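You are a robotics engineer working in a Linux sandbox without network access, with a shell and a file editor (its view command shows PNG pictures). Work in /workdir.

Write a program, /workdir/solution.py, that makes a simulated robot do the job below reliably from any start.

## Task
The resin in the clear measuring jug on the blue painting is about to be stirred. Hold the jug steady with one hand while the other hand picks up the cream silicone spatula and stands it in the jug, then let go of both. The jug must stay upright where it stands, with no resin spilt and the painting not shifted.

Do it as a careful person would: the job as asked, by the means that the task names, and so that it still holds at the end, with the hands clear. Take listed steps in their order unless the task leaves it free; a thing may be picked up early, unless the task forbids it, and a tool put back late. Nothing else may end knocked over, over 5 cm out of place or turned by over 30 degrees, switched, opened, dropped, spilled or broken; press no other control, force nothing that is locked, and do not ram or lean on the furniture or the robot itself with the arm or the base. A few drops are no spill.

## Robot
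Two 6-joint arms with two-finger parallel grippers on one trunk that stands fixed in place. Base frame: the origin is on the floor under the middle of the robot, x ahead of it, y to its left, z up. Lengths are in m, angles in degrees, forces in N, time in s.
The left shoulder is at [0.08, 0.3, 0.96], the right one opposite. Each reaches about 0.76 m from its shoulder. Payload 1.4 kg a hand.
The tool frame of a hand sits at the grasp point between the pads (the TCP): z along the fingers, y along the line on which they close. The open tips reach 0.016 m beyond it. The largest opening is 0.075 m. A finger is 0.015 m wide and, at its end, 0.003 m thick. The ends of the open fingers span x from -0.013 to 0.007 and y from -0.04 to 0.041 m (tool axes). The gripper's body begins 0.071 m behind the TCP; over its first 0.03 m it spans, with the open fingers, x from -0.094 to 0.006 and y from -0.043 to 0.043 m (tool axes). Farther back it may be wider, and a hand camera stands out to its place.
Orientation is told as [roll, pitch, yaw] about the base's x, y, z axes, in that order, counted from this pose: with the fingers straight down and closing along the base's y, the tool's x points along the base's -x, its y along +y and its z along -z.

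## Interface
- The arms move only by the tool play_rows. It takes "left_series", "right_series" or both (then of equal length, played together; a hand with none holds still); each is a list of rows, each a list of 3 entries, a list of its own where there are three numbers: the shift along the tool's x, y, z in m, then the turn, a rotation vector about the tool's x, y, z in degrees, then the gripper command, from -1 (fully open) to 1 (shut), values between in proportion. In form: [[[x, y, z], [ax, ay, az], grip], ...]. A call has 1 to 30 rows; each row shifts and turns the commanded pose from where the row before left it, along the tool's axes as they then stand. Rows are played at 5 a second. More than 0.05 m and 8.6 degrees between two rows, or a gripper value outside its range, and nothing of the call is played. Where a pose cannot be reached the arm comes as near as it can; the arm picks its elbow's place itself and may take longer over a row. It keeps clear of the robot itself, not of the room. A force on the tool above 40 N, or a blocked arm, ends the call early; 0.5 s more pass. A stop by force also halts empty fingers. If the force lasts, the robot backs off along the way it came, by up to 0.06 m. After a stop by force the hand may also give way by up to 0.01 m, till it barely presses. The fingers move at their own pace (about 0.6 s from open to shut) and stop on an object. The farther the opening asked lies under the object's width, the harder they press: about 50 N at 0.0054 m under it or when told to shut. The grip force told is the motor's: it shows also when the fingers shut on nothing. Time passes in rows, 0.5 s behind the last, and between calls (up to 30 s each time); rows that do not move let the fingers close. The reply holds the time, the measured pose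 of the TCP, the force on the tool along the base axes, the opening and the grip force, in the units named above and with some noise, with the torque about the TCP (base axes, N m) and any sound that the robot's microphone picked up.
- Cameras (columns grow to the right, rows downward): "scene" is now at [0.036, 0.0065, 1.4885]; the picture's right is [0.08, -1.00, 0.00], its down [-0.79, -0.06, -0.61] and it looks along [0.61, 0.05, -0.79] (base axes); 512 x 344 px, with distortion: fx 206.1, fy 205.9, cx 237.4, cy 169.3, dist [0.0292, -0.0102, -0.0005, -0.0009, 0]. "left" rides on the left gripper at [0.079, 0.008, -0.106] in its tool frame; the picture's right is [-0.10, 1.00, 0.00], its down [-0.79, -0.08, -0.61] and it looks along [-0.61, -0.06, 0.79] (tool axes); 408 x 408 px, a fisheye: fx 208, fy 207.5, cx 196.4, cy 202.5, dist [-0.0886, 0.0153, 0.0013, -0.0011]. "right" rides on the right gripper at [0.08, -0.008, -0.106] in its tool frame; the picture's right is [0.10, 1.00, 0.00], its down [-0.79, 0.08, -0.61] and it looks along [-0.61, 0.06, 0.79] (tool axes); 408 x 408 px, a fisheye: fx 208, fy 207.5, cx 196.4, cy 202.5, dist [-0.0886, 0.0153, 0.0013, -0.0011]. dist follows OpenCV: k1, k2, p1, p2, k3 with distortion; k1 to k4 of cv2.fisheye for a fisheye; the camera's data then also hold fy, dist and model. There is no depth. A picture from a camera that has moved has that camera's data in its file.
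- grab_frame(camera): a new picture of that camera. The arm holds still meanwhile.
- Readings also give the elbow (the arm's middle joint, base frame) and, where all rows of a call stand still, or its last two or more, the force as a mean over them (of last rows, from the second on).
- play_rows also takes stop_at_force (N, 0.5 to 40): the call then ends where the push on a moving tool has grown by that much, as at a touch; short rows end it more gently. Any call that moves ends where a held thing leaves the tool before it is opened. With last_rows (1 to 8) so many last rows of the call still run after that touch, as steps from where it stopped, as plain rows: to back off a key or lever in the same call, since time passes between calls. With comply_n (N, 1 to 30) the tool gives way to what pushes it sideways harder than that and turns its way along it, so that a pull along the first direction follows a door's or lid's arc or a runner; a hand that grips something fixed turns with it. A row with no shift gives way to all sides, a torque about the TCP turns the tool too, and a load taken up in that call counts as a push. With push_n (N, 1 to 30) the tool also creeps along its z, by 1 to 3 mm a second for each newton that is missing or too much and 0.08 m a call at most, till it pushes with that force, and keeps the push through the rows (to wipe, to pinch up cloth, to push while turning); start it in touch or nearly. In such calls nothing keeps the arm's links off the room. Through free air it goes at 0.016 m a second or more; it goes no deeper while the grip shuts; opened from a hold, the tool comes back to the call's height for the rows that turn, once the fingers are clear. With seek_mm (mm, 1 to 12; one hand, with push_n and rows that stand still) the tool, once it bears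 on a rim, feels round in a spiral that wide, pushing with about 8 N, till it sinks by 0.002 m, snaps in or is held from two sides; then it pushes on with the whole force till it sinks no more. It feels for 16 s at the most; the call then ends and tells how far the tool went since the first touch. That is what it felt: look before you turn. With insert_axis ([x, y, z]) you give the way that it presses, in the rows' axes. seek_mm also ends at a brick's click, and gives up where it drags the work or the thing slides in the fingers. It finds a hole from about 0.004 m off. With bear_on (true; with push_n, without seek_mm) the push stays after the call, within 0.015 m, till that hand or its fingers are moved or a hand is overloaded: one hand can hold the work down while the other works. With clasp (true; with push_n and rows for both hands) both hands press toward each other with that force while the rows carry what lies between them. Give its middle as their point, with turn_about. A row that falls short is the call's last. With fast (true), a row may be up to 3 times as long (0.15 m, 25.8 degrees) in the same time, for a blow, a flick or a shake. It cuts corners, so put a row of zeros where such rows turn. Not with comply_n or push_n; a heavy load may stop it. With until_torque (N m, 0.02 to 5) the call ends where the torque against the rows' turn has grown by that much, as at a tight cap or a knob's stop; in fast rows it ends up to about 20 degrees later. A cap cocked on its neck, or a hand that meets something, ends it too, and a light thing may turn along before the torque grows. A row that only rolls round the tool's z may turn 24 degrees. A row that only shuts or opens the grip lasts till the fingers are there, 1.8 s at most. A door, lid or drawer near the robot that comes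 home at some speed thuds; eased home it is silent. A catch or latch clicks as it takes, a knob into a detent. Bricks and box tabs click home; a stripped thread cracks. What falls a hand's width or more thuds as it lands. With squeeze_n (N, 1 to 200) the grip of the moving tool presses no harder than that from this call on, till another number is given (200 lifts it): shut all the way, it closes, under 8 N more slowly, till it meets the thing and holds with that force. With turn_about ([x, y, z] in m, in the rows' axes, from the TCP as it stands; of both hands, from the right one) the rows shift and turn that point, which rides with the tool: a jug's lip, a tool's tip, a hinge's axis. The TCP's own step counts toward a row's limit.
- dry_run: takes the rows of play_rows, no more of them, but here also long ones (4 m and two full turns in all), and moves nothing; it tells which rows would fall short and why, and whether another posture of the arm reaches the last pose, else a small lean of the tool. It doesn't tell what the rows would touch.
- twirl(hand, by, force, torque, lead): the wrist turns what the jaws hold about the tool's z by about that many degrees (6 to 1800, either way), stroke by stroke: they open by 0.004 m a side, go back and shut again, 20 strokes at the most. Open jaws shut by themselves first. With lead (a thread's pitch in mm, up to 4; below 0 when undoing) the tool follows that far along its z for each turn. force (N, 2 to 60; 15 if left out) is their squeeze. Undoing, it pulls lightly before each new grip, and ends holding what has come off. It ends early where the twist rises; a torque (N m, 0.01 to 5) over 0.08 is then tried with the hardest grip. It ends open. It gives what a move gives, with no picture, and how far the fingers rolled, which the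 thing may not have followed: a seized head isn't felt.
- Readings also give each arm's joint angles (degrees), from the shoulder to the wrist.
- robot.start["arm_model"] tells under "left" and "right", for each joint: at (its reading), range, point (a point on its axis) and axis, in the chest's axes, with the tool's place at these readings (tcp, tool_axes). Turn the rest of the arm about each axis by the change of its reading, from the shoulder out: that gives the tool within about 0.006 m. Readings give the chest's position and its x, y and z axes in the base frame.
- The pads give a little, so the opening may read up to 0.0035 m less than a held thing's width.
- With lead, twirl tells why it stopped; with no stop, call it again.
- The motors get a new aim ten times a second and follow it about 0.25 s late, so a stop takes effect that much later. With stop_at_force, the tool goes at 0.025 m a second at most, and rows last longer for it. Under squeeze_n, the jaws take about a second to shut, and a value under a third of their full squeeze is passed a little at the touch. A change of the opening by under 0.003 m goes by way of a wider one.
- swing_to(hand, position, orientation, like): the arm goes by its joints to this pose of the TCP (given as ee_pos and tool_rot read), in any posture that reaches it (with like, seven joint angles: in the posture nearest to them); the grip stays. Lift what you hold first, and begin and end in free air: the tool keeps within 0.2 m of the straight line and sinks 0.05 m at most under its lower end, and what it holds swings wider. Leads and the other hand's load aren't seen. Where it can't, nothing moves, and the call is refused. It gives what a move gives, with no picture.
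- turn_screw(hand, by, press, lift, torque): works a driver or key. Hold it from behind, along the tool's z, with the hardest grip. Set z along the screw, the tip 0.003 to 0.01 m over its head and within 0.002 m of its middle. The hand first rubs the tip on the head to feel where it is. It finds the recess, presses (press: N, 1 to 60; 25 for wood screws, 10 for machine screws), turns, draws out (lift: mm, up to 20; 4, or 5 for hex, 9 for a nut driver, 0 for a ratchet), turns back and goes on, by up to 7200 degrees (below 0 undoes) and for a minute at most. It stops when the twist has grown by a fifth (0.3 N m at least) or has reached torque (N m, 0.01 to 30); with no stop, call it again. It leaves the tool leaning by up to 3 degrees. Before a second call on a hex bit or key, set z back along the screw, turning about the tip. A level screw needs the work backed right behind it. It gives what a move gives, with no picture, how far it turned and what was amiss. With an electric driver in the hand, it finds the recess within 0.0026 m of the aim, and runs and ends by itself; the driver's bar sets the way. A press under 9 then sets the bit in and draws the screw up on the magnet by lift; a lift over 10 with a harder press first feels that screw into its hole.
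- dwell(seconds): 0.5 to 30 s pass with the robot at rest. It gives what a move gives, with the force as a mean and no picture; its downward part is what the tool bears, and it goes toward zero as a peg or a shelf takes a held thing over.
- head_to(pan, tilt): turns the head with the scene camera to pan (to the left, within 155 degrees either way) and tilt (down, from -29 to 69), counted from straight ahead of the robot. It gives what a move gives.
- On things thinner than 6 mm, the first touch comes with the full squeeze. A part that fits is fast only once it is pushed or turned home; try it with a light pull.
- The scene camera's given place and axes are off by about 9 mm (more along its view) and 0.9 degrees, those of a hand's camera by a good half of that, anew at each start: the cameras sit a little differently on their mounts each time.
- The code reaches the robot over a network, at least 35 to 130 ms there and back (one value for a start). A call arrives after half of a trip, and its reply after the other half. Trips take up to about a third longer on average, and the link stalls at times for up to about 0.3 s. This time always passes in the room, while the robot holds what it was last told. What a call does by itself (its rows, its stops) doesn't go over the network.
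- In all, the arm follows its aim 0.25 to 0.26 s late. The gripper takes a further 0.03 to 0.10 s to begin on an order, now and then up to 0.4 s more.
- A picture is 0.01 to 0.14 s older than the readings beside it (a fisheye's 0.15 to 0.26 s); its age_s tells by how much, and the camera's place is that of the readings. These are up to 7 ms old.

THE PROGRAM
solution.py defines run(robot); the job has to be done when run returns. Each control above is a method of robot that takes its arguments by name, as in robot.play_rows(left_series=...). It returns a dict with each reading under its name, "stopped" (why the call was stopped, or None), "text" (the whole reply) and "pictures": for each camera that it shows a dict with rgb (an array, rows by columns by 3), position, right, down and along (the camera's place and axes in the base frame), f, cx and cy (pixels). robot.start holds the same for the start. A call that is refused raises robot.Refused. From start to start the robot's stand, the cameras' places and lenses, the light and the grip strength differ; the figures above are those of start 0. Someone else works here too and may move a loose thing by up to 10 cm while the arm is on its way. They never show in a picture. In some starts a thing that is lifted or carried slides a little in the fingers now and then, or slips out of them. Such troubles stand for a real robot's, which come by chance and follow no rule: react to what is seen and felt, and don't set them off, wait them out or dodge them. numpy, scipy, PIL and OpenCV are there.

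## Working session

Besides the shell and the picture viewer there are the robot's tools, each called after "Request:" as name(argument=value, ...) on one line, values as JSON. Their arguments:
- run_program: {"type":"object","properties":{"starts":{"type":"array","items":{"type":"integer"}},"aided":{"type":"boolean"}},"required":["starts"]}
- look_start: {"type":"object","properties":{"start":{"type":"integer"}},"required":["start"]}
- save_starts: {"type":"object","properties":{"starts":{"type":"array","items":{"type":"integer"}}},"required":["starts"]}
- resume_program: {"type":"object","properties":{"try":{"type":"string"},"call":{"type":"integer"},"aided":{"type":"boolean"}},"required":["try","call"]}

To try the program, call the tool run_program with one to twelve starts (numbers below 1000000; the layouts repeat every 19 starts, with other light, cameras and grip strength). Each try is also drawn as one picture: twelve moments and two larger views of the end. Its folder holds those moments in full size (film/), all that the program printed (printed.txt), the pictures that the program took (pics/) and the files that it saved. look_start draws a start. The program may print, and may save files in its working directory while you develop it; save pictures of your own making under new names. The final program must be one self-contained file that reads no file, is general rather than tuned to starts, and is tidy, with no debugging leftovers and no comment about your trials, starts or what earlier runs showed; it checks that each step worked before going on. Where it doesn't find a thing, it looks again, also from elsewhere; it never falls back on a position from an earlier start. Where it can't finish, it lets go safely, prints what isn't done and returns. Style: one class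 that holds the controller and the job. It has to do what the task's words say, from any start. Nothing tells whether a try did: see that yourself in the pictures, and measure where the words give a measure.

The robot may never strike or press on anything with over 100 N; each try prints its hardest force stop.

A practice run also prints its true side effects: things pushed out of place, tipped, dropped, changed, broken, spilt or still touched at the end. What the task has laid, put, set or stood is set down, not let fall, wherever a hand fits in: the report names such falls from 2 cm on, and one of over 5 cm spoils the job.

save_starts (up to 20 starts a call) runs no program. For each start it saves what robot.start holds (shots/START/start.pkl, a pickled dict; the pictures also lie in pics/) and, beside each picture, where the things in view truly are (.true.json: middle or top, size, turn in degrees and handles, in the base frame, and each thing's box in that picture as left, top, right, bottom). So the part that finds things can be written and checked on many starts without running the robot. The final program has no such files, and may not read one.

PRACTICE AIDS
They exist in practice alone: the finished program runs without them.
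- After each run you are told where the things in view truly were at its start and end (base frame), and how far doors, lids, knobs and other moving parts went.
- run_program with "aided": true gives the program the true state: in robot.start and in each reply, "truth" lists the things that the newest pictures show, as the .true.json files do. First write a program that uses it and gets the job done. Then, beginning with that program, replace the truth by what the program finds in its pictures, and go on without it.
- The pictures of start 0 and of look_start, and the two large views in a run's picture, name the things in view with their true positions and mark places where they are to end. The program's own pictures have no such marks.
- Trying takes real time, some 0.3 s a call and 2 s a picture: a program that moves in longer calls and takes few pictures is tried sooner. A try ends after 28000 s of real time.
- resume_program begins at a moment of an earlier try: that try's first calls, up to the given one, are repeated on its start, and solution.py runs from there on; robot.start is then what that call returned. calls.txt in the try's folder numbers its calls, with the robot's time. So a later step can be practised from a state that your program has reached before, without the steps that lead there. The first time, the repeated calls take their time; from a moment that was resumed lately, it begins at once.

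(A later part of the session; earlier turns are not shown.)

```bash
cd /workdir && sed -n 330,580p dev/job.py
```

```text
        parts.append((line, line + 0.001 * axes[:, 1], line - 0.003 * axes[:, 0]))
        return np.concatenate(parts, 1)

    # ---------------------------------------------------------------- fitting

    def normals(self, view, outline):
        """An outline's pixels and its outward directions in the picture."""
        pixels, ahead, inside = self.project(view, outline)
        normal = (ahead - pixels)[..., ::-1] * [1, -1]
        normal *= np.where(((pixels - inside) * normal).sum(-1, keepdims=True) < 0, -1, 1)
        return pixels, normal / (np.linalg.norm(normal, axis=-1, keepdims=True) + 1e-12)

    def contrast(self, view, cue, outline):
        """The mean step of the cue across each of many outlines."""
        pixels, normal = self.normals(view, outline)
        step = self.sample(cue, pixels - 1.4 * normal) - self.sample(cue, pixels + 1.4 * normal)
        return (np.tanh(step) * self.sample(view.valid, pixels)).mean(-1)

    def edges(self, model, values, spread, reach, blur):
        """Edge strengths across the outlines, in half pixels, and how each value moves the outlines."""
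        steps = np.arange(-reach - 3 * blur, reach + 3 * blur + 0.1, 0.5)
        trim = slice(int(6 * blur), len(steps) - int(6 * blur))
        strengths, pixels, normals, seen = [], [], [], []
        for view, cue, outline in model(values):
            at, normal = self.normals(view, outline)
            grid = at[:, None] + steps[:, None] * normal[:, None]
            strength = -5 * blur * ndimage.gaussian_filter1d(self.sample(cue, grid), 2 * blur, order=1)
            valid = ndimage.minimum_filter1d(self.sample(view.valid, grid), int(8 * blur) + 1) > 0.99
            strengths.append((strength * valid)[:, trim])
            pixels.append(at)
            normals.append(normal)
            seen.append(valid[:, len(steps) // 2])
        pixels, normals = np.concatenate(pixels), np.concatenate(normals)
        nudged = [np.concatenate([self.project(view, outline[0]) for view, _, outline in model(values + nudge)])
                  for nudge in 1e-3 * np.diag(spread)]
        return np.concatenate(strengths), 1e3 * ((nudged - pixels) * normals).sum(-1).T, seen

    def fit(self, model, guess, spread, search=True):
        """Find the values, about spread from guess, that lay the model's outlines on edges of their cues.

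        The model turns values into a list of (view, cue, outline). Returns the values and, for each
        outline, the share of its visible points that lie on an edge.
        """
        guess, spread = np.array(guess, float), np.array(spread, float)
        state, unit, random = np.zeros(len(guess)), np.eye(len(guess)), np.random.default_rng(0)
        for reach, blur, scatter in ((40, 2, 1.2), (12, 1, 0.3)) if search else ():
            strength, slope, _ = self.edges(model, guess + state * spread, spread, reach, blur)
            strength = np.pad(np.tanh(strength), ((0, 0), (1, 1)))
            mean, covariance = 0 * state, scatter ** 2 * unit
            for width in reach / 4 * 0.7 ** np.arange(14):
                smooth = ndimage.gaussian_filter1d(strength, max(width, 0.1))
                smooth /= max(np.percentile(smooth.max(1), 90), 0.1)
                draws = random.multivariate_normal(mean, covariance, 1500)
                columns = np.rint(2 * (draws @ slope.T + reach) + 1).clip(0, smooth.shape[1] - 1).astype(int)
                score = smooth[np.arange(len(smooth)), columns].sum(1) - 0.5 * ((state + draws) ** 2).sum(1)
                best = draws[np.argsort(score)[-120:]]
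                mean, covariance = best.mean(0), 1.1 * np.cov(best.T) + 1e-8 * unit
            state = state + mean
        for reach in (4, 3, 2, 2):
            strength, slope, seen = self.edges(model, guess + state * spread, spread, reach, 1)
            steps = np.arange(-reach, reach + 0.1, 0.5)
            peak = np.argmax(strength * np.exp(-0.5 * (steps / reach) ** 2), 1).clip(1, len(steps) - 2)
            before, top, after = (strength[np.arange(len(peak)), peak + shift] for shift in (-1, 0, 1))
            offset = steps[peak] + np.clip(0.25 * (before - after) / np.minimum(before - 2 * top + after, -1e-6), -1, 1)
            change = 0 * state
            for _ in range(5):
                miss = offset - slope @ change
                weighted = slope.T * np.tanh(np.maximum(top, 0)) ** 2 / (1 + (miss / (0.3 * reach)) ** 2)
                change = np.linalg.solve(weighted @ slope + unit, weighted @ offset - state)
            state = state + change
        hits = np.split((top > 0.3) & (np.abs(miss) < 1.5), np.cumsum([len(part) for part in seen])[:-1])
        return guess + state * spread, [hit.sum() / max(part.sum(), 20) for hit, part in zip(hits, seen)]

    # ---------------------------------------------------------------- finding things

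    def calibrate(self, hand, view):
        """Find how the hand's camera sits on its mount, from the fingers. Returns whether they were seen."""
        position, axes = self.pose(hand)
        cue, outline = self.darkness(view), position + self.finger_outline(self.state[hand + "_grip_width"]) @ axes.T
        shift, (support,) = self.fit(lambda x: [(view, cue, outline - view.axes @ x)], np.zeros(3), [0.004, 0.004, 0.01])
        if support > 0.7:
            self.mount[hand] = shift
        return support > 0.7

    def find_painting(self, view):
        """Fix the painting's place and the head camera's slant. Returns whether it was seen."""
        cue = self.blueness(view)
        blue = ndimage.binary_opening(cue > 0.15, np.ones((3, 3)))
        patches, count = ndimage.label(ndimage.uniform_filter(blue.astype(float), 21) > 0.15)
        if not count:
            return False
        pixels = np.argwhere(blue & (patches == 1 + np.argmax(np.bincount(patches.ravel())[1:])))[:, ::-1]
        if len(pixels) < 500:
            return False
        flat = cv2.undistortPoints(pixels.astype(float).reshape(-1, 1, 2), view.lens, view.dist).reshape(-1, 2)
        rays = np.c_[flat, np.ones(len(flat))] @ view.axes.T
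        middle, size, angle = cv2.minAreaRect((rays[:, :2] / np.maximum(-rays[:, 2:], 0.1)).astype(np.float32))
        top = view.eye + PAINTING_SIZE[1] / max(size) * np.r_[middle, -1]
        yaw = (angle + 90 * (size[0] > size[1]) + 90) % 180 - 90

        def model(x):
            return [(self.placed(view, np.r_[0, 0, 0, x[4:], 0]), cue, self.painting_outline(x[:3], x[3], view.eye))]

        x, (support,) = self.fit(model, np.r_[top, yaw, 0, 0], [0.03, 0.03, 0.03, 3, 0.6, 0.6])
        if support > 0.7:
            self.painting, self.painting_yaw, self.error["scene"] = x[:3], x[3], np.r_[0, 0, 0, x[4:], 0]
        return support > 0.7

    def register(self, view, shift, angle, thing=None, guess=(), spread=()):
        """Correct a view's error, about shift and angle from the last, by the painting and maybe a thing.

        thing turns a placed view and its own values into (cue, outline). Returns those values and the
        support of the last outline; the correction is kept if that is seen well enough.
        """
        cue, outline = self.blueness(view), self.painting_outline(self.painting, self.painting_yaw, self.placed(view).eye)

        def model(x):
            placed = self.placed(view, x)
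            return [(placed, cue, outline)] + ([(placed, *thing(placed, x[6:]))] if thing else [])

        x, support = self.fit(model, np.r_[self.error[view.camera], guess], [shift] * 3 + [angle] * 3 + list(spread))
        if support[-1] > 0.45:
            self.error[view.camera] = x[:6]
        return x[6:], support[-1]

    def viewpoints(self):
        """Placed views of the painting: as the head stands, from the resting hands, then with the head turned."""
        yield self.placed(self.look("scene"))
        for hand in SIDES:
            if not self.way_out[hand]:
                view = self.look(hand)
                if self.register(view, 0.012, 3)[1] > 0.45:
                    yield self.placed(view)
        for pan in (15, -15, 0):
            self.state = self.robot.head_to(pan=bearing(self.painting) + pan, tilt=42)
            view = self.look("scene")
            if self.register(view, 0.005, 0.5)[1] > 0.45:
                yield self.placed(view)

    def spots(self, step):
        """A grid of points on the painting."""
        grid = np.meshgrid(*(np.arange(-size / 2, size / 2, step) for size in PAINTING_SIZE[:2]), [0.0])
        return self.painting + np.stack(grid, -1).reshape(-1, 3) @ turn(self.painting_yaw * UP).T

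    def light(self, view):
        return self.colours(view, self.spots(0.005)).mean(0)

    def search_jug(self, view):
        """The jug's foot and its handle's azimuth, or None: a grey body of its shape on the painting."""
        gap = self.colour_gap(view, JUG_GREY * self.light(view), 0.3)
        cue, spots = -np.hypot(gap, 0.05) / 0.12, self.spots(0.004)
        outlines = self.jug_outline(spots, view.eye)
        resin = np.linspace(outlines[0, :, 2:16:2], outlines[0, :, 26:40:2], 9, axis=1)[:, 1:-1]
        filled = self.sample(np.exp(-0.5 * (gap / 0.2) ** 2) * view.valid, self.project(view, resin)).mean((1, 2))
        score = self.contrast(view, cue, outlines) + filled
        if score.max() < 1.25:
            return None
        foot, yaws = spots[np.argmax(score)], np.arange(-180, 180, 3.0)
        bars = foot + JUG_HANDLE[:, :1] * heading(yaws)[:, None] + JUG_HANDLE[:, 1:] * UP
        beside = 0.011 * heading(bearing(foot - view.eye) + 90)
        middle, one, other = (self.sample(cue, self.project(view, bars + shift)) for shift in (0, beside, -beside))
        return foot, yaws[np.argmax(np.tanh(middle - np.maximum(one, other)).mean(1))]

    def search_spatula(self, view):
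        """The handle's end and the azimuth of the spatula lying on the painting, or None."""
        light = self.light(view)
        cue = -2 * np.log(0.25 + np.min([self.colour_gap(view, light * tint, 1) for tint in np.linspace(WOOD, CREAM, 4)], 0))
        spots, yaws = self.spots(0.004) + SPATULA_THICKNESS / 2 * UP, np.arange(-180, 180, 3.0)
        match = self.sample(cue, self.project(view, spots))
        spots = spots[match >= np.percentile(match, 85)]
        spines = spots[:, None, None] + np.linspace(-0.08, 0.11, 8)[:, None] * heading(yaws)[:, None]
        match = self.sample(cue, self.project(view, spines)).mean(-1)
        spot, yaw = np.unravel_index(np.argsort(-match, axis=None)[:4000], match.shape)
        butts, yaws = spots[spot] - SPATULA_LENGTH / 2 * heading(yaws[yaw]), yaws[yaw]
        flat = self.spatula_outline(np.zeros(3), np.eye(3), UP)
        score = self.contrast(view, cue, butts[:, None] + np.einsum("kab,onb->okna", turn(yaws[:, None] * UP), flat))
        if score.max() < 0.76:
            return None
        butt, yaw = butts[np.argmax(score)], yaws[np.argmax(score)]
        x, _ = self.fit(lambda x: [(view, cue, self.spatula_outline(np.r_[x[:2], butt[2]], turn(x[2] * UP), view.eye))],
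                        [*butt[:2], yaw], [0.005, 0.005, 3], search=False)
        return np.r_[x[:2], butt[2]], x[2]

    def find(self, search, name):
        for view in self.viewpoints():
            found = search(view)
            if found:
                return found
        raise RuntimeError(f"the {name} is not to be seen on the painting")

    def sight_jug(self, angle, play):
        """Correct the holding hand and the jug's place, within play, from that hand's camera."""
        view = self.look(self.holder)
        if angle > 2:
            self.register(view, 0.012, angle)
        placed = self.placed(view)
        wall, _, inside = self.jug_outline(self.jug, placed.eye)[:, :48]
        grey = np.median(self.colours(placed, 0.2 * wall + 0.8 * inside), axis=0)
        cue = -2 * np.log(0.3 + self.colour_gap(view, grey, 2))
        place, support = self.register(view, 0.005, 1.5, lambda at, x: (cue, self.jug_outline(np.r_[x, self.jug[2]], at.eye)),
                                       self.jug[:2], [play, play])
        if support <= 0.45:
            raise RuntimeError("the jug is not where it was")
        self.jug = np.r_[place, self.jug[2]]
        return self.placed(view)

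    def sight_spatula(self, angle, play):
        """Correct the picking hand and the lying spatula's place, within play, from that hand's camera."""
        view, height = self.look(self.picker), self.butt[2]
        cue = self.paleness(view)
        x, support = self.register(view, 0.008, angle,
                                   lambda at, x: (cue, self.spatula_outline(np.r_[x[:2], height], turn(x[2] * UP), at.eye)),
                                   [*self.butt[:2], self.spatula_yaw], [play, play, 300 * play])
        if support < 0.65:
            raise RuntimeError("the spatula is not where it was")
        self.butt, self.spatula_yaw = np.r_[x[:2], height], x[2]

    def track_spatula(self, guesses):
        """The best fit, near one of the guesses, of the spatula over or in the jug, or None.

        The head and the holding hand stand still, so what is new in their pictures shows it.
        """
        sights = [(view, self.novelty(self.look(camera), view)) for camera, view in self.backdrop.items()]
        best, best_support = None, 0.5
        for butt, axes in guesses:
            def pose(x):
                return butt + axes @ x[:3], axes @ turn(x[3:])

            x, support = self.fit(lambda x: [(view, cue, self.spatula_outline(*pose(x), view.eye, 0.04)) for view, cue in sights],
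                                  np.zeros(6), [0.012, 0.01, 0.01, 3, 3, 6])
            if np.mean(support) > best_support:
                best, best_support = pose(x), np.mean(support)
            if best_support > 0.7:
                break
        return best

    # ---------------------------------------------------------------- planning

    def room(self, balls):
        """The least gap from these balls (centre and radius) to the painting, the jug and its handle."""
        centres, radii = balls[:, :3], balls[:, 3]
        local = (centres - self.painting) @ turn(self.painting_yaw * UP)
        beyond = np.c_[np.abs(local[:, :2]) - np.array(PAINTING_SIZE[:2]) / 2, local[:, 2]]
        return min((np.linalg.norm(np.maximum(beyond, 0), axis=1) - radii).min(), self.room_at_jug(balls))

    def room_at_jug(self, balls):
        gaps = []
        for axis, radius in ((self.jug, JUG_RIM), (self.jug + 0.095 * heading(self.handle_yaw), 0.025)):
            offset = balls[:, :3] - axis
            beyond = np.c_[np.hypot(offset[:, 0], offset[:, 1]) - radius, offset[:, 2] - JUG_HEIGHT]
            gaps.append(np.linalg.norm(np.maximum(beyond, 0), axis=1) - balls[:, 3])
```

```bash
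cd /workdir && sed -n 580,830p dev/job.py; cat dev/sheet.py; cat dev/u.py
```

```text
            gaps.append(np.linalg.norm(np.maximum(beyond, 0), axis=1) - balls[:, 3])
        return np.min(gaps)

    @staticmethod
    def hand_balls(position, axes):
        return np.c_[position + HAND_BALLS[:, :3] @ axes.T, HAND_BALLS[:, 3]]

    def pinch_pose(self, azimuth, dip, back=0.0, up=0.0):
        """The holding hand astride the jug's wall at this azimuth, or so far back from there and above."""
        side = SIDES[self.holder]
        course = azimuth - 90 * side
        position = self.jug + JUG_WALL * heading(azimuth) + (0.011 - back) * heading(course) + (JUG_HEIGHT - 0.004 + up) * UP
        axes = turn(-side * np.degrees(JUG_FLARE) * heading(course)) @ aim(course, dip)
        return position, turn(-self.error[self.holder][3:]) @ axes

    def plan_pinch(self):
        """A place on the rim away from the other hand, the spout and the handle, and within reach."""
        def merit(pinch):
            azimuth, dip = pinch
            pose = self.pinch_pose(azimuth, dip)
            reach = min(self.margin(self.holder, *pose), self.margin(self.holder, *self.pinch_pose(azimuth, dip, 0.07, 0.055)))
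            from_handle = abs(wrap(azimuth - self.handle_yaw))
            return (min(reach - 12, 0) + 0.3 * min(from_handle - 40, 140 - from_handle, 0) - 0.1 * abs(dip - 22)
                    - 0.05 * abs(abs(azimuth) - 55) + 1000 * min(self.room_at_jug(self.hand_balls(*pose)[:1]) - 0.015, 0))

        return max(product(SIDES[self.holder] * np.arange(30, 121, 5), (16, 22)), key=merit)

    def grip_poses(self, butt, yaw, slant, roll):
        """The way to a grip on the overhanging handle from its side: high, beside it, and gripping.

        The fingers lie above and below the handle, at slant to it; roll 90 would hold the hand level.
        """
        along, aside = heading(yaw), heading(yaw + 90 * SIDES[self.picker])
        toward = -np.sin(np.radians(roll)) * aside - np.cos(np.radians(roll)) * UP
        sine, cosine = np.sin(np.radians(slant)), np.cos(np.radians(slant))
        camera_side, fingers = sine * along - cosine * toward, cosine * along + sine * toward
        axes = np.column_stack([camera_side, np.cross(fingers, camera_side), fingers])
        grip = butt + GRIP_INSET * along + 0.002 * fingers
        return [(grip + 0.045 * aside + 0.06 * UP, axes), (grip + 0.045 * aside + 0.004 * UP, axes), (grip, axes)]

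    def plan_grip(self, butt, yaw):
        """Slant and roll for the side grip, or None where there is no room or reach for it."""
        best, best_merit = None, 0.0
        for slant, roll in product((55, 50, 45), (77, 82, 70)):
            poses = self.grip_poses(butt, yaw, slant, roll)
            position, axes = poses[-1]
            fingertip = np.r_[position + axes @ [0.005, 0, 0.016] - 0.01 * UP, 0.0]
            if self.room(fingertip[None]) < 0.002 or min(self.room(self.hand_balls(*pose)) for pose in poses) < 0.006:
                continue
            merit = min(8, *(self.margin(self.picker, *pose) for pose in poses)) - 0.15 * (55 - slant) - 0.1 * abs(roll - 77)
            if merit > best_merit:
                best, best_merit = (slant, roll), merit
        return best

    def carry_pose(self, out, height, lean):
        """The picking hand with the blade's tip out from the jug's axis and at this height over its foot."""
        butt, axes = self.in_hand
        course = bearing(self.jug - self.shoulder(self.picker))
        tip = self.jug - out * heading(course) + height * UP
        for extra in range(0, 13, 2):
            plain = aim(course, 30 - lean - extra)
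            spin, _ = Rotation.align_vectors([heading(course, 90 - lean - extra)], [plain @ axes[:, 0]])
            hand_axes = spin.as_matrix() @ plain
            pose = tip - hand_axes @ (butt + SPATULA_LENGTH * axes[:, 0]), hand_axes
            if self.margin(self.picker, *pose) > 8:
                break
        return pose

    # ---------------------------------------------------------------- the job

    def get_ready(self):
        """Raise both hands out of the way, calibrate their cameras and find the painting."""
        for hand in SIDES:
            seen = self.calibrate(hand, self.view_of(self.robot.start["pictures"][hand]))
            position, axes = self.pose(hand)
            self.go(hand, position + [-0.02, 0, 0.12], axes, step=0.03)
            self.rest(hand)
            if not seen and not self.calibrate(hand, self.look(hand)):
                print(f"The {hand} camera does not show the fingers clearly; its given place is used.")
        for pan, tilt in product((0, 30, -30), (42, 58, 26)):
            self.state = self.robot.head_to(pan=pan, tilt=tilt)
            if self.find_painting(self.look("scene")):
                break
        else:
            raise RuntimeError("the painting is not to be seen")
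        foot, _ = self.find(self.search_jug, "jug")
        butt, _ = self.find(self.search_spatula, "spatula")
        if butt[1] < foot[1]:
            self.holder, self.picker = "left", "right"

    def check_unmoved(self, search, place, name):
        found = search(self.placed(self.look("scene")))
        if found and np.linalg.norm(found[0] - place) > 0.012:
            raise RuntimeError(f"the {name} has been moved")

    def hold_jug(self):
        hand = self.holder
        self.jug, self.handle_yaw = self.find(self.search_jug, "jug")
        first_place, course = self.jug, bearing(self.jug - self.shoulder(hand))
        self.jaws(hand, 0.04)
        self.swing(hand, self.jug - 0.18 * heading(course) + 0.21 * UP, aim(course, 40))
        self.sight_jug(3, 0.005)
        pinch = self.plan_pinch()
        self.swing(hand, *self.pinch_pose(*pinch, 0.07, 0.055))
        for back, up in ((0.03, 0.025), (0.0, 0.0)):
            self.sight_jug(1.5, 0.001)
            self.check_unmoved(self.search_jug, first_place, "jug")
            self.way_out[hand].append(self.pinch_pose(*pinch, back + 0.03, up + 0.035))
            self.go(hand, *self.pinch_pose(*pinch, back, up), step=0.01, tries=2)
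        self.sight_jug(1.5, 0.001)
        self.go(hand, *self.pinch_pose(*pinch), step=0.005, tries=3)
        self.jaws(hand, 0, squeeze_n=10)
        self.sight_jug(1.5, 0.002)
        miss = np.linalg.norm(self.true_pose(hand)[0] - self.pinch_pose(*pinch)[0])
        if miss > 0.012 or self.state[hand + "_grip_width"] > 0.02 or self.state[hand + "_finger_force"] < 3:
            raise RuntimeError("the fingers did not take the jug's rim")

    def has_spatula(self):
        return self.state[self.picker + "_grip_width"] > 0.0025

    def pick_spatula(self):
        hand = self.picker
        self.butt, self.spatula_yaw = self.find(self.search_spatula, "spatula")
        first_place, course = self.butt, bearing(self.butt - self.shoulder(hand))
        self.jaws(hand, GRIP_OPENING)
        self.swing(hand, self.butt + 0.02 * heading(course) + 0.12 * UP, aim(course, 55))
        self.sight_spatula(3, 0.005)
        carry_error = self.error[hand]
        grip = self.plan_grip(self.butt, self.spatula_yaw)
        if grip is None:
            raise RuntimeError("the handle cannot be reached from its side")
        high, beside, _ = self.grip_poses(self.butt, self.spatula_yaw, *grip)
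        self.swing(hand, *high)
        self.way_out[hand] = [high]
        self.go(hand, *beside, step=0.015, tries=2)
        self.check_unmoved(self.search_spatula, first_place, "spatula")
        self.sight_spatula(3, 0.001)
        self.way_out[hand] = self.grip_poses(self.butt, self.spatula_yaw, *grip)[:2]
        self.go(hand, *self.grip_poses(self.butt, self.spatula_yaw, *grip)[2], step=0.01, tries=2)
        self.sight_spatula(1.5, 0.001)
        position, axes = self.grip_poses(self.butt, self.spatula_yaw, *grip)[2]
        self.go(hand, position, axes, step=0.005, tries=3)
        self.backdrop = {"scene": self.placed(self.look("scene")), self.holder: self.sight_jug(1.5, 0.001)}
        self.jaws(hand, 0, squeeze_n=30)
        if not self.has_spatula() or self.state[hand + "_grip_width"] > 0.014:
            raise RuntimeError("the fingers did not take the handle")
        along = axes.T @ heading(self.spatula_yaw)
        self.in_hand = -GRIP_INSET * along, np.column_stack([along, np.cross([0, 1, 0], along), [0, 1, 0]])
        self.way_back, self.way_out[hand] = [(position, axes)], []
        self.go(hand, position + 0.04 * UP, axes, step=0.015)
        self.error[hand] = carry_error
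        self.way_back.append((position + 0.19 * UP, axes))
        self.swing(hand, *self.way_back[-1])

    def held_pose(self):
        """The handle's end and the spatula's axes in the room, as they follow from the hand."""
        (position, axes), (butt, spatula_axes) = self.true_pose(self.picker), self.in_hand
        return position + axes @ butt, axes @ spatula_axes

    def measure_held(self):
        """See how the spatula now sits in the fingers, where it may have slid or swivelled."""
        butt, axes = self.held_pose()
        found = self.track_spatula([(butt, axes @ turn(swivel * UP)) for swivel in (0, 15, -15, 30)])
        if found is None:
            raise RuntimeError("the spatula is not to be seen in the fingers")
        position, hand_axes = self.true_pose(self.picker)
        self.in_hand = hand_axes.T @ (found[0] - position), hand_axes.T @ found[1]

    def tip_offset(self, butt, axes):
        """The blade tip's distance from the jug's axis and its height over the jug's floor."""
        offset = butt + SPATULA_LENGTH * axes[:, 0] - self.jug
        return np.hypot(*offset[:2]), offset[2] - JUG_FLOOR

    def stand_spatula(self):
        hand = self.picker
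        self.pick_spatula()
        self.way_back.append(self.carry_pose(0.10, 0.21, 50))
        self.swing(hand, *self.way_back[-1])
        self.way_back.append(self.carry_pose(0.015, 0.18, 36))
        self.go(hand, *self.way_back[-1], tries=2)
        self.measure_held()
        self.go(hand, *self.carry_pose(0.005, 0.165, 33), step=0.01, tries=2)
        self.go(hand, *self.carry_pose(-0.003, 0.10, 28), step=0.012, tries=2)
        self.measure_held()
        if self.tip_offset(*self.held_pose())[0] > 0.035:
            raise RuntimeError("the blade missed the jug's mouth")
        self.go(hand, *self.carry_pose(-0.01, 0.03, 22), step=0.012, tries=2)
        for _ in range(3):
            self.go(hand, *self.carry_pose(-0.012, JUG_FLOOR + 0.004, 22), step=0.005, stop_at_force=8)
            self.measure_held()
            if self.tip_offset(*self.held_pose())[1] < 0.011:
                break
        else:
            raise RuntimeError("the blade does not reach the jug's floor")
        stood, (position, axes) = self.held_pose(), self.true_pose(hand)
        self.way_back, self.way_out[hand] = None, [(position - 0.1 * axes[:, 2] + 0.02 * UP, axes)]
        self.jaws(hand, 0.02)
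        self.jaws(hand, 0.06)
        self.withdraw(hand)
        if not self.stands([stood]):
            raise RuntimeError("the spatula does not stand in the jug")

    def stands(self, guesses):
        """Whether the spatula stands blade down on the jug's floor, near one of the guesses."""
        found = self.track_spatula(guesses)
        if found:
            out, height = self.tip_offset(*found)
            if out < JUG_FOOT and height < 0.025 and found[1][2, 0] < -0.7:
                self.standing = found
        return self.standing is not None

    def free_picker(self):
        """Lay a held spatula back where it was taken, and withdraw the picking hand."""
        hand = self.picker
        while self.way_back:
            position, axes = self.way_back[-1]
            self.swing(hand, position, axes)
            self.way_back.pop()
        self.withdraw(hand)

    def attempt(self, step, recover, times):
        for left in reversed(range(times)):
            try:
                return step()
            except RuntimeError as trouble:
                if not left:
                    raise
                print(f"Trying again: {trouble}.")
                recover()

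    def run(self):
        try:
            self.get_ready()
            self.attempt(self.hold_jug, lambda: self.withdraw(self.holder), 4)
            self.attempt(self.stand_spatula, self.free_picker, 5)
        except (RuntimeError, self.robot.Refused) as trouble:
            print(f"Not done: {trouble}.")
            self.free_picker()
        self.withdraw(self.holder)


def run(robot):
    SpatulaInJug(robot).run()
import sys,pickle,cv2,numpy as np
log=pickle.load(open(sys.argv[1]+'/log.pkl','rb')); sc=float(sys.argv[2]); nc=int(sys.argv[3])
idx=[int(a) for a in sys.argv[4:]] or range(len(log))
ims=[]
for i in idx:
    c,p=log[i][:2]; im=p['rgb'][...,::-1]
    im=im[::-1,::-1] if c!='scene' else cv2.resize(im[20:272,110:362],(408,408))
    im=cv2.resize(im,None,fx=sc,fy=sc,interpolation=cv2.INTER_CUBIC); cv2.putText(im,f'{i} {c}',(3,18),0,.6,(0,255,255),2); ims.append(im)
while len(ims)%nc: ims.append(ims[0]*0)
cv2.imwrite('/workdir/dev/a.png',np.vstack([np.hstack(ims[i:i+nc]) for i in range(0,len(ims),nc)]))
import pickle,sys,time
sys.path.insert(0,'/workdir/dev')
from see import *
from kin import rot
np.set_printoptions(precision=1,suppress=True,linewidth=200)
FULL=(0,2,3,6,8,9,10,11,12,13)
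def load(s,run='008'):
    log=pickle.load(open(f'/workdir/runs/{run}_start{s}/log.pkl','rb')); t={x['name']:x for x in log[0][3]}
    P=np.r_[np.array(t['pour painting']['centre'])+[0,0,.009],1.5]; J=np.r_[t['jug']['top'][:2],0.938]; S=np.array(t['silicone spatula']['centre'])-[0.122,0,0]
    return log,P,J,S
def overlay(view,pts,scale=3,crop=None,cols=((0,255,0),(0,0,255),(255,255,0),(255,0,255))):
    im=cv2.resize(view.rgb[...,::-1].astype(np.uint8),None,fx=scale,fy=scale,interpolation=cv2.INTER_CUBIC)
    for P,col in zip(pts,cols):
        uv=((project(view,P) if P.shape[-1]==3 else P)+.5)*scale-.5
        for u in uv.reshape(-1,2):
            if np.all(np.abs(u)<1e4): cv2.circle(im,tuple((u*16).astype(int)),18,col,-1,cv2.LINE_AA,4)
    if view.fisheye: im=im[::-1,::-1]
    if crop is not None: im=im[int(crop[1]*scale):int(crop[3]*scale),int(crop[0]*scale):int(crop[2]*scale)]
    return np.ascontiguousarray(im)
def sheet(ims,n):
    ims=list(ims)
    while len(ims)%n: ims.append(ims[0]*0)
    cv2.imwrite('/workdir/dev/a.png',np.vstack([np.hstack(ims[i:i+n]) for i in range(0,len(ims),n)]))
```

Request:
run_program(starts=[0,1,2], aided=true)

```text
start 0: the program ran to its end; ended at 96 s after 73 calls; force stops 0; side effects: none; picture: runs/009_start0/film.png
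truly, at the start (base frame, m): measuring jug middle [0.591, -0.059, 1.009], turned -89.0 degrees; silicone spatula middle [0.518, 0.2, 0.942], turned -90.0 degrees; jug top [0.591, -0.076, 0.942], turned -89.0 degrees; stand cup middle [0.499, -0.273, 0.89], turned -70.0 degrees; stand cup middle [0.502, 0.239, 0.89], turned -50.0 degrees; notched spreader middle [0.521, -0.446, 0.861], turned -98.0 degrees; stoneware spatula pot middle [0.58, 0.52, 0.923], turned -90.0 degrees; second drawer middle [0.59, 0.432, 0.72], slid to 0.0 (shut 0.0, open 0.36); mixing cup middle [0.5, -0.6, 0.906], turned -90.0 degrees; fourth drawer middle [0.588, -0.45, 0.719], slid to 0.0 (shut 0.0, open 0.36); pour painting middle [0.602, 0.004, 0.929], turned -88.0 degrees; third drawer middle [0.588, 0.012, 0.719], slid to 0.0 (shut 0.0, open 0.36)
truly, at the end (base frame, m): measuring jug middle [0.597, -0.056, 1.009], turned -96.0 degrees; silicone spatula middle [0.564, -0.052, 1.059], turned -38.0 degrees; jug top [0.595, -0.073, 0.942], turned -96.0 degrees; stand cup middle [0.499, -0.273, 0.89], turned -70.0 degrees; stand cup middle [0.502, 0.239, 0.89], turned -50.0 degrees; notched spreader middle [0.521, -0.446, 0.861], turned -98.0 degrees; stoneware spatula pot middle [0.58, 0.52, 0.923], turned -90.0 degrees; mixing cup middle [0.5, -0.6, 0.906], turned -90.0 degrees; pour painting middle [0.602, 0.004, 0.929], turned -88.0 degrees
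truly, parts that move: second drawer slides from 0 (shut) to 360 (open) mm: 0 at the start, 0 to 0 on the way, 0 at the end; fourth drawer slides from 0 (shut) to 360 (open) mm: 0 at the start, 0 to 0 on the way, 0 at the end; third drawer slides from 0 (shut) to 360 (open) mm: 0 at the start, 0 to 0 on the way, 0 at the end

start 1: the program ran to its end; ended at 95 s after 76 calls; force stops 0; side effects: none; picture: runs/009_start1/film.png
truly, at the start (base frame, m): measuring jug middle [0.641, -0.109, 1.009], turned -89.0 degrees; silicone spatula middle [0.568, 0.15, 0.942], turned -90.0 degrees; jug top [0.641, -0.126, 0.942], turned -89.0 degrees; stand cup middle [0.549, -0.323, 0.89], turned -70.0 degrees; notched spreader middle [0.571, -0.496, 0.861], turned -98.0 degrees; stand cup middle [0.552, 0.189, 0.89], turned -50.0 degrees; fourth drawer middle [0.638, -0.5, 0.719], slid to 0.0 (shut 0.0, open 0.36); pour painting middle [0.652, -0.046, 0.929], turned -88.0 degrees; stoneware spatula pot middle [0.63, 0.47, 0.923], turned -90.0 degrees; second drawer middle [0.64, 0.382, 0.72], slid to 0.0 (shut 0.0, open 0.36); mixing cup middle [0.55, -0.65, 0.906], turned -90.0 degrees; third drawer middle [0.638, -0.038, 0.719], slid to 0.0 (shut 0.0, open 0.36); mixing cup middle [0.805, -0.427, 0.906], turned -90.0 degrees
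truly, at the end (base frame, m): measuring jug middle [0.648, -0.103, 1.009], turned -97.0 degrees; silicone spatula middle [0.612, -0.103, 1.059], turned -35.0 degrees; jug top [0.646, -0.121, 0.942], turned -97.0 degrees; stand cup middle [0.552, 0.189, 0.89], turned -50.0 degrees; stand cup middle [0.549, -0.323, 0.89], turned -70.0 degrees; stoneware spatula pot middle [0.63, 0.47, 0.923], turned -90.0 degrees; notched spreader middle [0.571, -0.496, 0.861], turned -98.0 degrees
truly, parts that move: fourth drawer slides from 0 (shut) to 360 (open) mm: 0 at the start, 0 to 0 on the way, 0 at the end; second drawer slides from 0 (shut) to 360 (open) mm: 0 at the start, 0 to 0 on the way, 0 at the end; third drawer slides from 0 (shut) to 360 (open) mm: 0 at the start, 0 to 0 on the way, 0 at the end

start 2: the program ran to its end; ended at 132 s after 96 calls; force stops 0; side effects: none; picture: runs/009_start2/film.png
truly, at the start (base frame, m): measuring jug middle [0.591, -0.109, 1.009], turned -89.0 degrees; silicone spatula middle [0.518, 0.15, 0.942], turned -90.0 degrees; jug top [0.591, -0.126, 0.942], turned -89.0 degrees; stand cup middle [0.499, -0.323, 0.89], turned -70.0 degrees; stand cup middle [0.502, 0.189, 0.89], turned -50.0 degrees; notched spreader middle [0.521, -0.496, 0.861], turned -98.0 degrees; stoneware spatula pot middle [0.58, 0.47, 0.923], turned -90.0 degrees; second drawer middle [0.59, 0.382, 0.72], slid to 0.0 (shut 0.0, open 0.36); fourth drawer middle [0.588, -0.5, 0.719], slid to 0.0 (shut 0.0, open 0.36); pour painting middle [0.602, -0.046, 0.929], turned -88.0 degrees; mixing cup middle [0.5, -0.65, 0.906], turned -90.0 degrees; third drawer middle [0.588, -0.038, 0.719], slid to 0.0 (shut 0.0, open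 0.36); spirit level middle [0.65, 0.575, 0.886], turned 2.0 degrees
truly, at the end (base frame, m): measuring jug middle [0.601, -0.1, 1.009], turned -97.0 degrees; silicone spatula middle [0.559, 0.182, 0.942], turned -97.0 degrees; jug top [0.599, -0.118, 0.942], turned -97.0 degrees; stand cup middle [0.498, -0.321, 0.89], turned -71.0 degrees; stand cup middle [0.505, 0.19, 0.89], turned -50.0 degrees; stoneware spatula pot middle [0.58, 0.47, 0.923], turned -90.0 degrees; notched spreader middle [0.521, -0.496, 0.861], turned -98.0 degrees; pour painting middle [0.613, -0.044, 0.929], turned -91.0 degrees; mixing cup middle [0.5, -0.65, 0.906], turned -90.0 degrees
truly, parts that move: second drawer slides from 0 (shut) to 360 (open) mm: 0 at the start, 0 to 0 on the way, 0 at the end; fourth drawer slides from 0 (shut) to 360 (open) mm: 0 at the start, 0 to 0 on the way, 0 at the end; third drawer slides from 0 (shut) to 360 (open) mm: 0 at the start, 0 to 0 on the way, 0 at the end
Trying again: the blade does not reach the jug's floor.
Trying again: the handle cannot be reached from its side.
Trying again: the handle cannot be reached from its side.
Trying again: the handle cannot be reached from its side.
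Not done: the handle cannot be reached from its side.
```

```bash
cd /workdir && cut -c1-210 runs/009_start0/detail.txt
```

```text
   0.0 fit #-1 d [ 1.2 -3.3  1.1] sup [100.]
   1.8 go left [ 286.3  300.1 1004.8] err [ 0.3 -0.5 -2.9] m 7 F [-0.1  0.  -1.6] w 0.0749 
   4.3 swing left [ 329.9  299.9 1100.1] err [-3.2  2.3  3.9] m 32 F [ 3.5 -1.9  4.5] w 0.0749 
   4.3 fit #-1 d [-1.4  3.  -6. ] sup [86.5]
   6.2 go right [ 286.4 -300.2 1004.6] err [ 0.7  0.4 -3.1] m 7 F [ 0.7 -0.3 -1.3] w 0.0749 
   8.6 swing right [ 329.9 -300.1 1100.1] err [-2.8  0.1  3.6] m 32 F [ 1.5 -0.4 -0.1] w 0.0749 
   9.8 fit #0 d [ 0.4 -2.5  1.5 -0.2 -0.3  0.3] sup [90.7]
   9.8 search_jug [593.8 -73.1 930.2] 90
   9.8 fit #2 d [-2.5  0.9  0.1] sup [100.]
   9.8 search_spatula [393.3 205.6 934.2] 0.0986
   9.8 search_jug [593.8 -73.1 930.2] 90
  13.6 jaws right 0.04 -> 0.04 0.1
  16.3 swing right [ 428.2 -143.6 1140.2] err [-3.4 -3.3 -1.7] m 37 F [-2.  -1.7 -3.7] w 0.04 
  16.3 fit #4 d [-4.5  4.3 -2.6 -4.1 -1.5  3.3] sup [88.3]
  16.3 fit #4 d [ 1.8 -4.7 -7.1  0.4 -0.8  0.3 -3.  -0.3] sup [87.7 93.2]
  16.3 sight_jug [590.8 -73.5 930.2] e [-2.7 -0.3 -9.7 -3.7 -2.3  3.6] truth [0.591, -0.059, 1.009] yaw -89.0 tilt 0
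  16.3 plan_pinch -50 22
  19.0 swing right [ 585.5 -158.9 1121.2] err [2.4 1.6 8.2] m 55 F [-1.5  1.4 -0.2] w 0.04 
  19.0 fit #5 d [ 6.   6.7 -1.   0.2 -0.8 -1.3 -0.2 -0.3] sup [86.5 83.1]
  19.0 sight_jug [590.6 -73.8 930.2] e [  3.3   6.4 -10.7  -3.5  -3.1   2.3] truth [0.591, -0.059, 1.009] yaw -89.0 tilt 0
  19.0 search_jug [593.8 -73.1 930.2] 90
  22.9 go right [ 615.9 -133.5 1091.2] err [ 1.7 -0.   4.8] m 56 F [-5.7 -2.2 -3.1] w 0.04 
  22.9 fit #7 d [-0.3 -3.   0.2 -0.1 -0.1 -0.5 -0.1  0.1] sup [82.7 83.6]
  22.9 sight_jug [590.5 -73.6 930.2] e [  3.    3.4 -10.5  -3.6  -3.3   1.8] truth [0.591, -0.059, 1.009] yaw -89.0 tilt 0
  22.9 search_jug [593.8 -73.1 930.2] 90
  26.5 go right [ 638.8 -114.  1066.2] err [1.  1.2 0.9] m 57 F [-5.7 -0.9 -1.1] w 0.04 
  26.5 fit #9 d [-0.6  2.7  0.6 -0.   0.1 -0.2 -0.1 -0.1] sup [62.2 56.9]
  26.5 sight_jug [590.5 -73.7 930.2] e [ 2.4  6.1 -9.9 -3.7 -3.2  1.6] truth [0.591, -0.059, 1.009] yaw -89.0 tilt 0
  27.8 go right [ 638.7 -114.1 1066.2] err [1.  1.4 0.6] m 57 F [2.7 0.7 1.9] w 0.04 
  31.4 jaws right 0 -> 0.007 11.1
  31.4 fit #10 d [-3.9 -1.   0.4  0.  -0.4  0.3  0.6  0.3] sup [54.7 57.1]
  31.4 sight_jug [591.  -73.5 930.2] e [-1.6  5.1 -9.5 -3.6 -3.6  2. ] truth [0.596, -0.054, 1.009] yaw -95.0 tilt 0
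  31.4 fit #11 d [-3.2  0.8  0. ] sup [100.]
  31.4 search_spatula [392.6 205.5 934.2] 0.0466
  33.9 jaws left 0.05 -> 0.0499 0.0
  36.1 swing left [ 411.8  200.1 1054.2] err [-1.4 -3.4 -0. ] m 35 F [-1.8  2.8 -1.1] w 0.0499 
  36.1 fit #12 d [-3.7  9.  -8.3  3.1 -2.  -1.7 -0.1  1.6 -0.4] sup [74.7 96.2]
  36.1 sight_spatula [392.4 207.2 934.2] -0.3 e [-3.7  9.  -8.3  3.1 -2.  -1.7] truth [0.518, 0.2, 0.942] yaw -90.0 tilt 90
  36.1 plan_grip 55 82
  42.2 swing left [413.8 250.4 994. ] err [3.9 1.8 0.2] m 8 F [3.6 0.5 0. ] w 0.0499 
  44.9 go left [413.8 250.4 938. ] err [-0.2  0.2 -1.2] m 8 F [-0.5  0.7  1.3] w 0.0499 
  44.9 fit #13 d [0.3 0.7 0.1] sup [100.]
  44.9 search_spatula [392.  205.4 934.2] 0.068
  44.9 fit #14 d [ 1.4 -3.3  2.8 -1.6 -1.2  2.5  0.2  0.   0.1] sup [48.6 90.5]
  44.9 sight_spatula [392.6 207.2 934.2] -0.3 e [-2.3  5.7 -5.5  1.4 -3.2  0.7] truth [0.518, 0.2, 0.942] yaw -90.0 tilt 90
  47.4 go left [413.8 205.5 934. ] err [0.5 1.2 1.2] m 11 F [-1.   2.6  4. ] w 0.0499 
  47.4 fit #15 d [ 0.3 -2.2 -0.4  0.  -0.1  0.1  0.   0.  -0. ] sup [50.  88.4]
  47.4 sight_spatula [392.7 207.3 934.2] -0.3 e [-2.   3.5 -5.9  1.5 -3.3  0.8] truth [0.518, 0.2, 0.942] yaw -90.0 tilt 90
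  48.7 go left [413.8 205.5 934. ] err [-0.3  0.1 -1.7] m 11 F [0.5 1.5 1.8] w 0.0499 
  48.7 fit #17 d [-0.9 -0.6 -0.3  0.  -0.2 -0.  -0.1  0.1] sup [58.7 52.4]
  48.7 sight_jug [591.  -73.4 930.2] e [-2.4  4.5 -9.9 -3.6 -3.8  1.9] truth [0.596, -0.055, 1.008] yaw -95.0 tilt 0
  51.9 jaws left 0 -> 0.0075 33.9
  53.3 go left [413.8 205.5 974. ] err [ -2.1   0.3 -10.5] m 13 F [ 2.2 -0.6 -5.6] w 0.0075 
  55.7 swing left [ 413.8  205.5 1124. ] err [-2.5  1.2 -0.6] m 13 F [-0.1  0.4 -2.7] w 0.0075 
  60.6 swing left [ 368.8   82.8 1284.2] err [-5.2 -3.5 -1.8] m 61 F [-0.1  1.6 -3.8] w 0.0075 
  63.8 go left [ 471.    10.9 1291.5] err [2.8 0.5 0.4] m 69 F [-2.6  0.7 -3.6] w 0.0075 
  63.8 fit #19 d [  0.1  -3.7 -13.7   4.2  -3.6   2.5] sup [98.1 74.1]
  63.8 track_spatula tip [ 19.9 172.4] lean 33 truth [0.522, -0.031, 1.214] yaw -37.0 tilt 34
  65.6 go left [ 492.6   10.9 1280.8] err [-0.8 -0.5 -0.5] m 67 F [-2.1  0.2 -0.8] w 0.0075 
  68.5 go left [ 512.8   -3.2 1225.9] err [ 0.8 -1.6  1.2] m 71 F [-1.1 -0.5  1.3] w 0.0075 
  68.5 fit #21 d [ 3.4  1.2 -1.3  1.5 -0.5 -0.3] sup [98.1 89.5]
  68.5 track_spatula tip [ 7.6 94.9] lean 29 truth [0.553, -0.047, 1.144] yaw -36.0 tilt 29
  72.0 go left [ 536.1  -18.4 1169.6] err [1.1 0.1 0.5] m 69 F [-1.6  0.6 -0.9] w 0.0075 
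   ! stopped in row 3 (left hand): the force on the tool changed by as much as was asked; the commanded pose now lies on the row's line, as far along as the tool got
  73.2 go left [ 537.8  -19.6 1147.6] err [-1.4  0.5 14.8] m 75 F [-2.4  2.3 -0.8] w 0.0078 stopped in row 3 (left hand): the force on the tool changed by as much as was asked; the commanded pose now lies on th
  73.2 fit #23 d [ 2.4 -1.6  2.1 -1.6 -0.7  0.7] sup [86.7 61.9]
  73.2 track_spatula tip [ 8. 15.] lean 20 truth [0.567, -0.054, 1.074] yaw -36.0 tilt 21
   ! stopped in row 2 (left hand): the force on the tool changed by as much as was asked; the commanded pose now lies on the row's line, as far along as the tool got
  74.6 go left [ 534.6  -20.  1149. ] err [3.6 0.2 5.6] m 76 F [ 3.2 -2.   1.3] w 0.0078 stopped in row 2 (left hand): the force on the tool changed by as much as was asked; the commanded pose now lies on the r
  74.6 fit #25 d [-0.8 -0.  -0.6  0.3 -0.2  0.3] sup [81.9 61. ]
  74.6 track_spatula tip [9.2 7.8] lean 20 truth [0.569, -0.055, 1.065] yaw -36.0 tilt 21
  76.7 jaws left 0.02 -> 0.0195 0.0
  78.4 jaws left 0.06 -> 0.0595 0.0
  81.8 go left [ 460.4   39.8 1194.7] err [-1.8  1.3 -3.6] m 74 F [-1.8  0.1 -3.2] w 0.0595 
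  85.5 swing left [ 326.2  308.9 1091.8] err [ 4.7 -0.3  2.8] m 32 F [ 0.2  1.2 -0.8] w 0.0595 
  85.5 fit #27 d [ 0.  16.  -0.5 -1.1 -0.1 -4.2] sup [86.7 50.5]
  85.5 track_spatula tip [10.6  9.1] lean 25 truth [0.564, -0.052, 1.059] yaw -38.0 tilt 25
  87.5 jaws right 0.04 -> 0.0398 0.1
  90.0 go right [ 615.8 -133.3 1101.2] err [-0.4 -0.7  2.9] m 55 F [ 2.8  1.2 -0.3] w 0.0398 
  92.5 go right [ 593.  -152.8 1126.2] err [-0.9 -0.1 -0.6] m 54 F [5.6 0.5 3.2] w 0.0398 
  96.1 swing right [ 327.5 -295.6 1090.2] err [ 0.  -1.5  4. ] m 32 F [1.4 0.8 2.1] w 0.0398 
```

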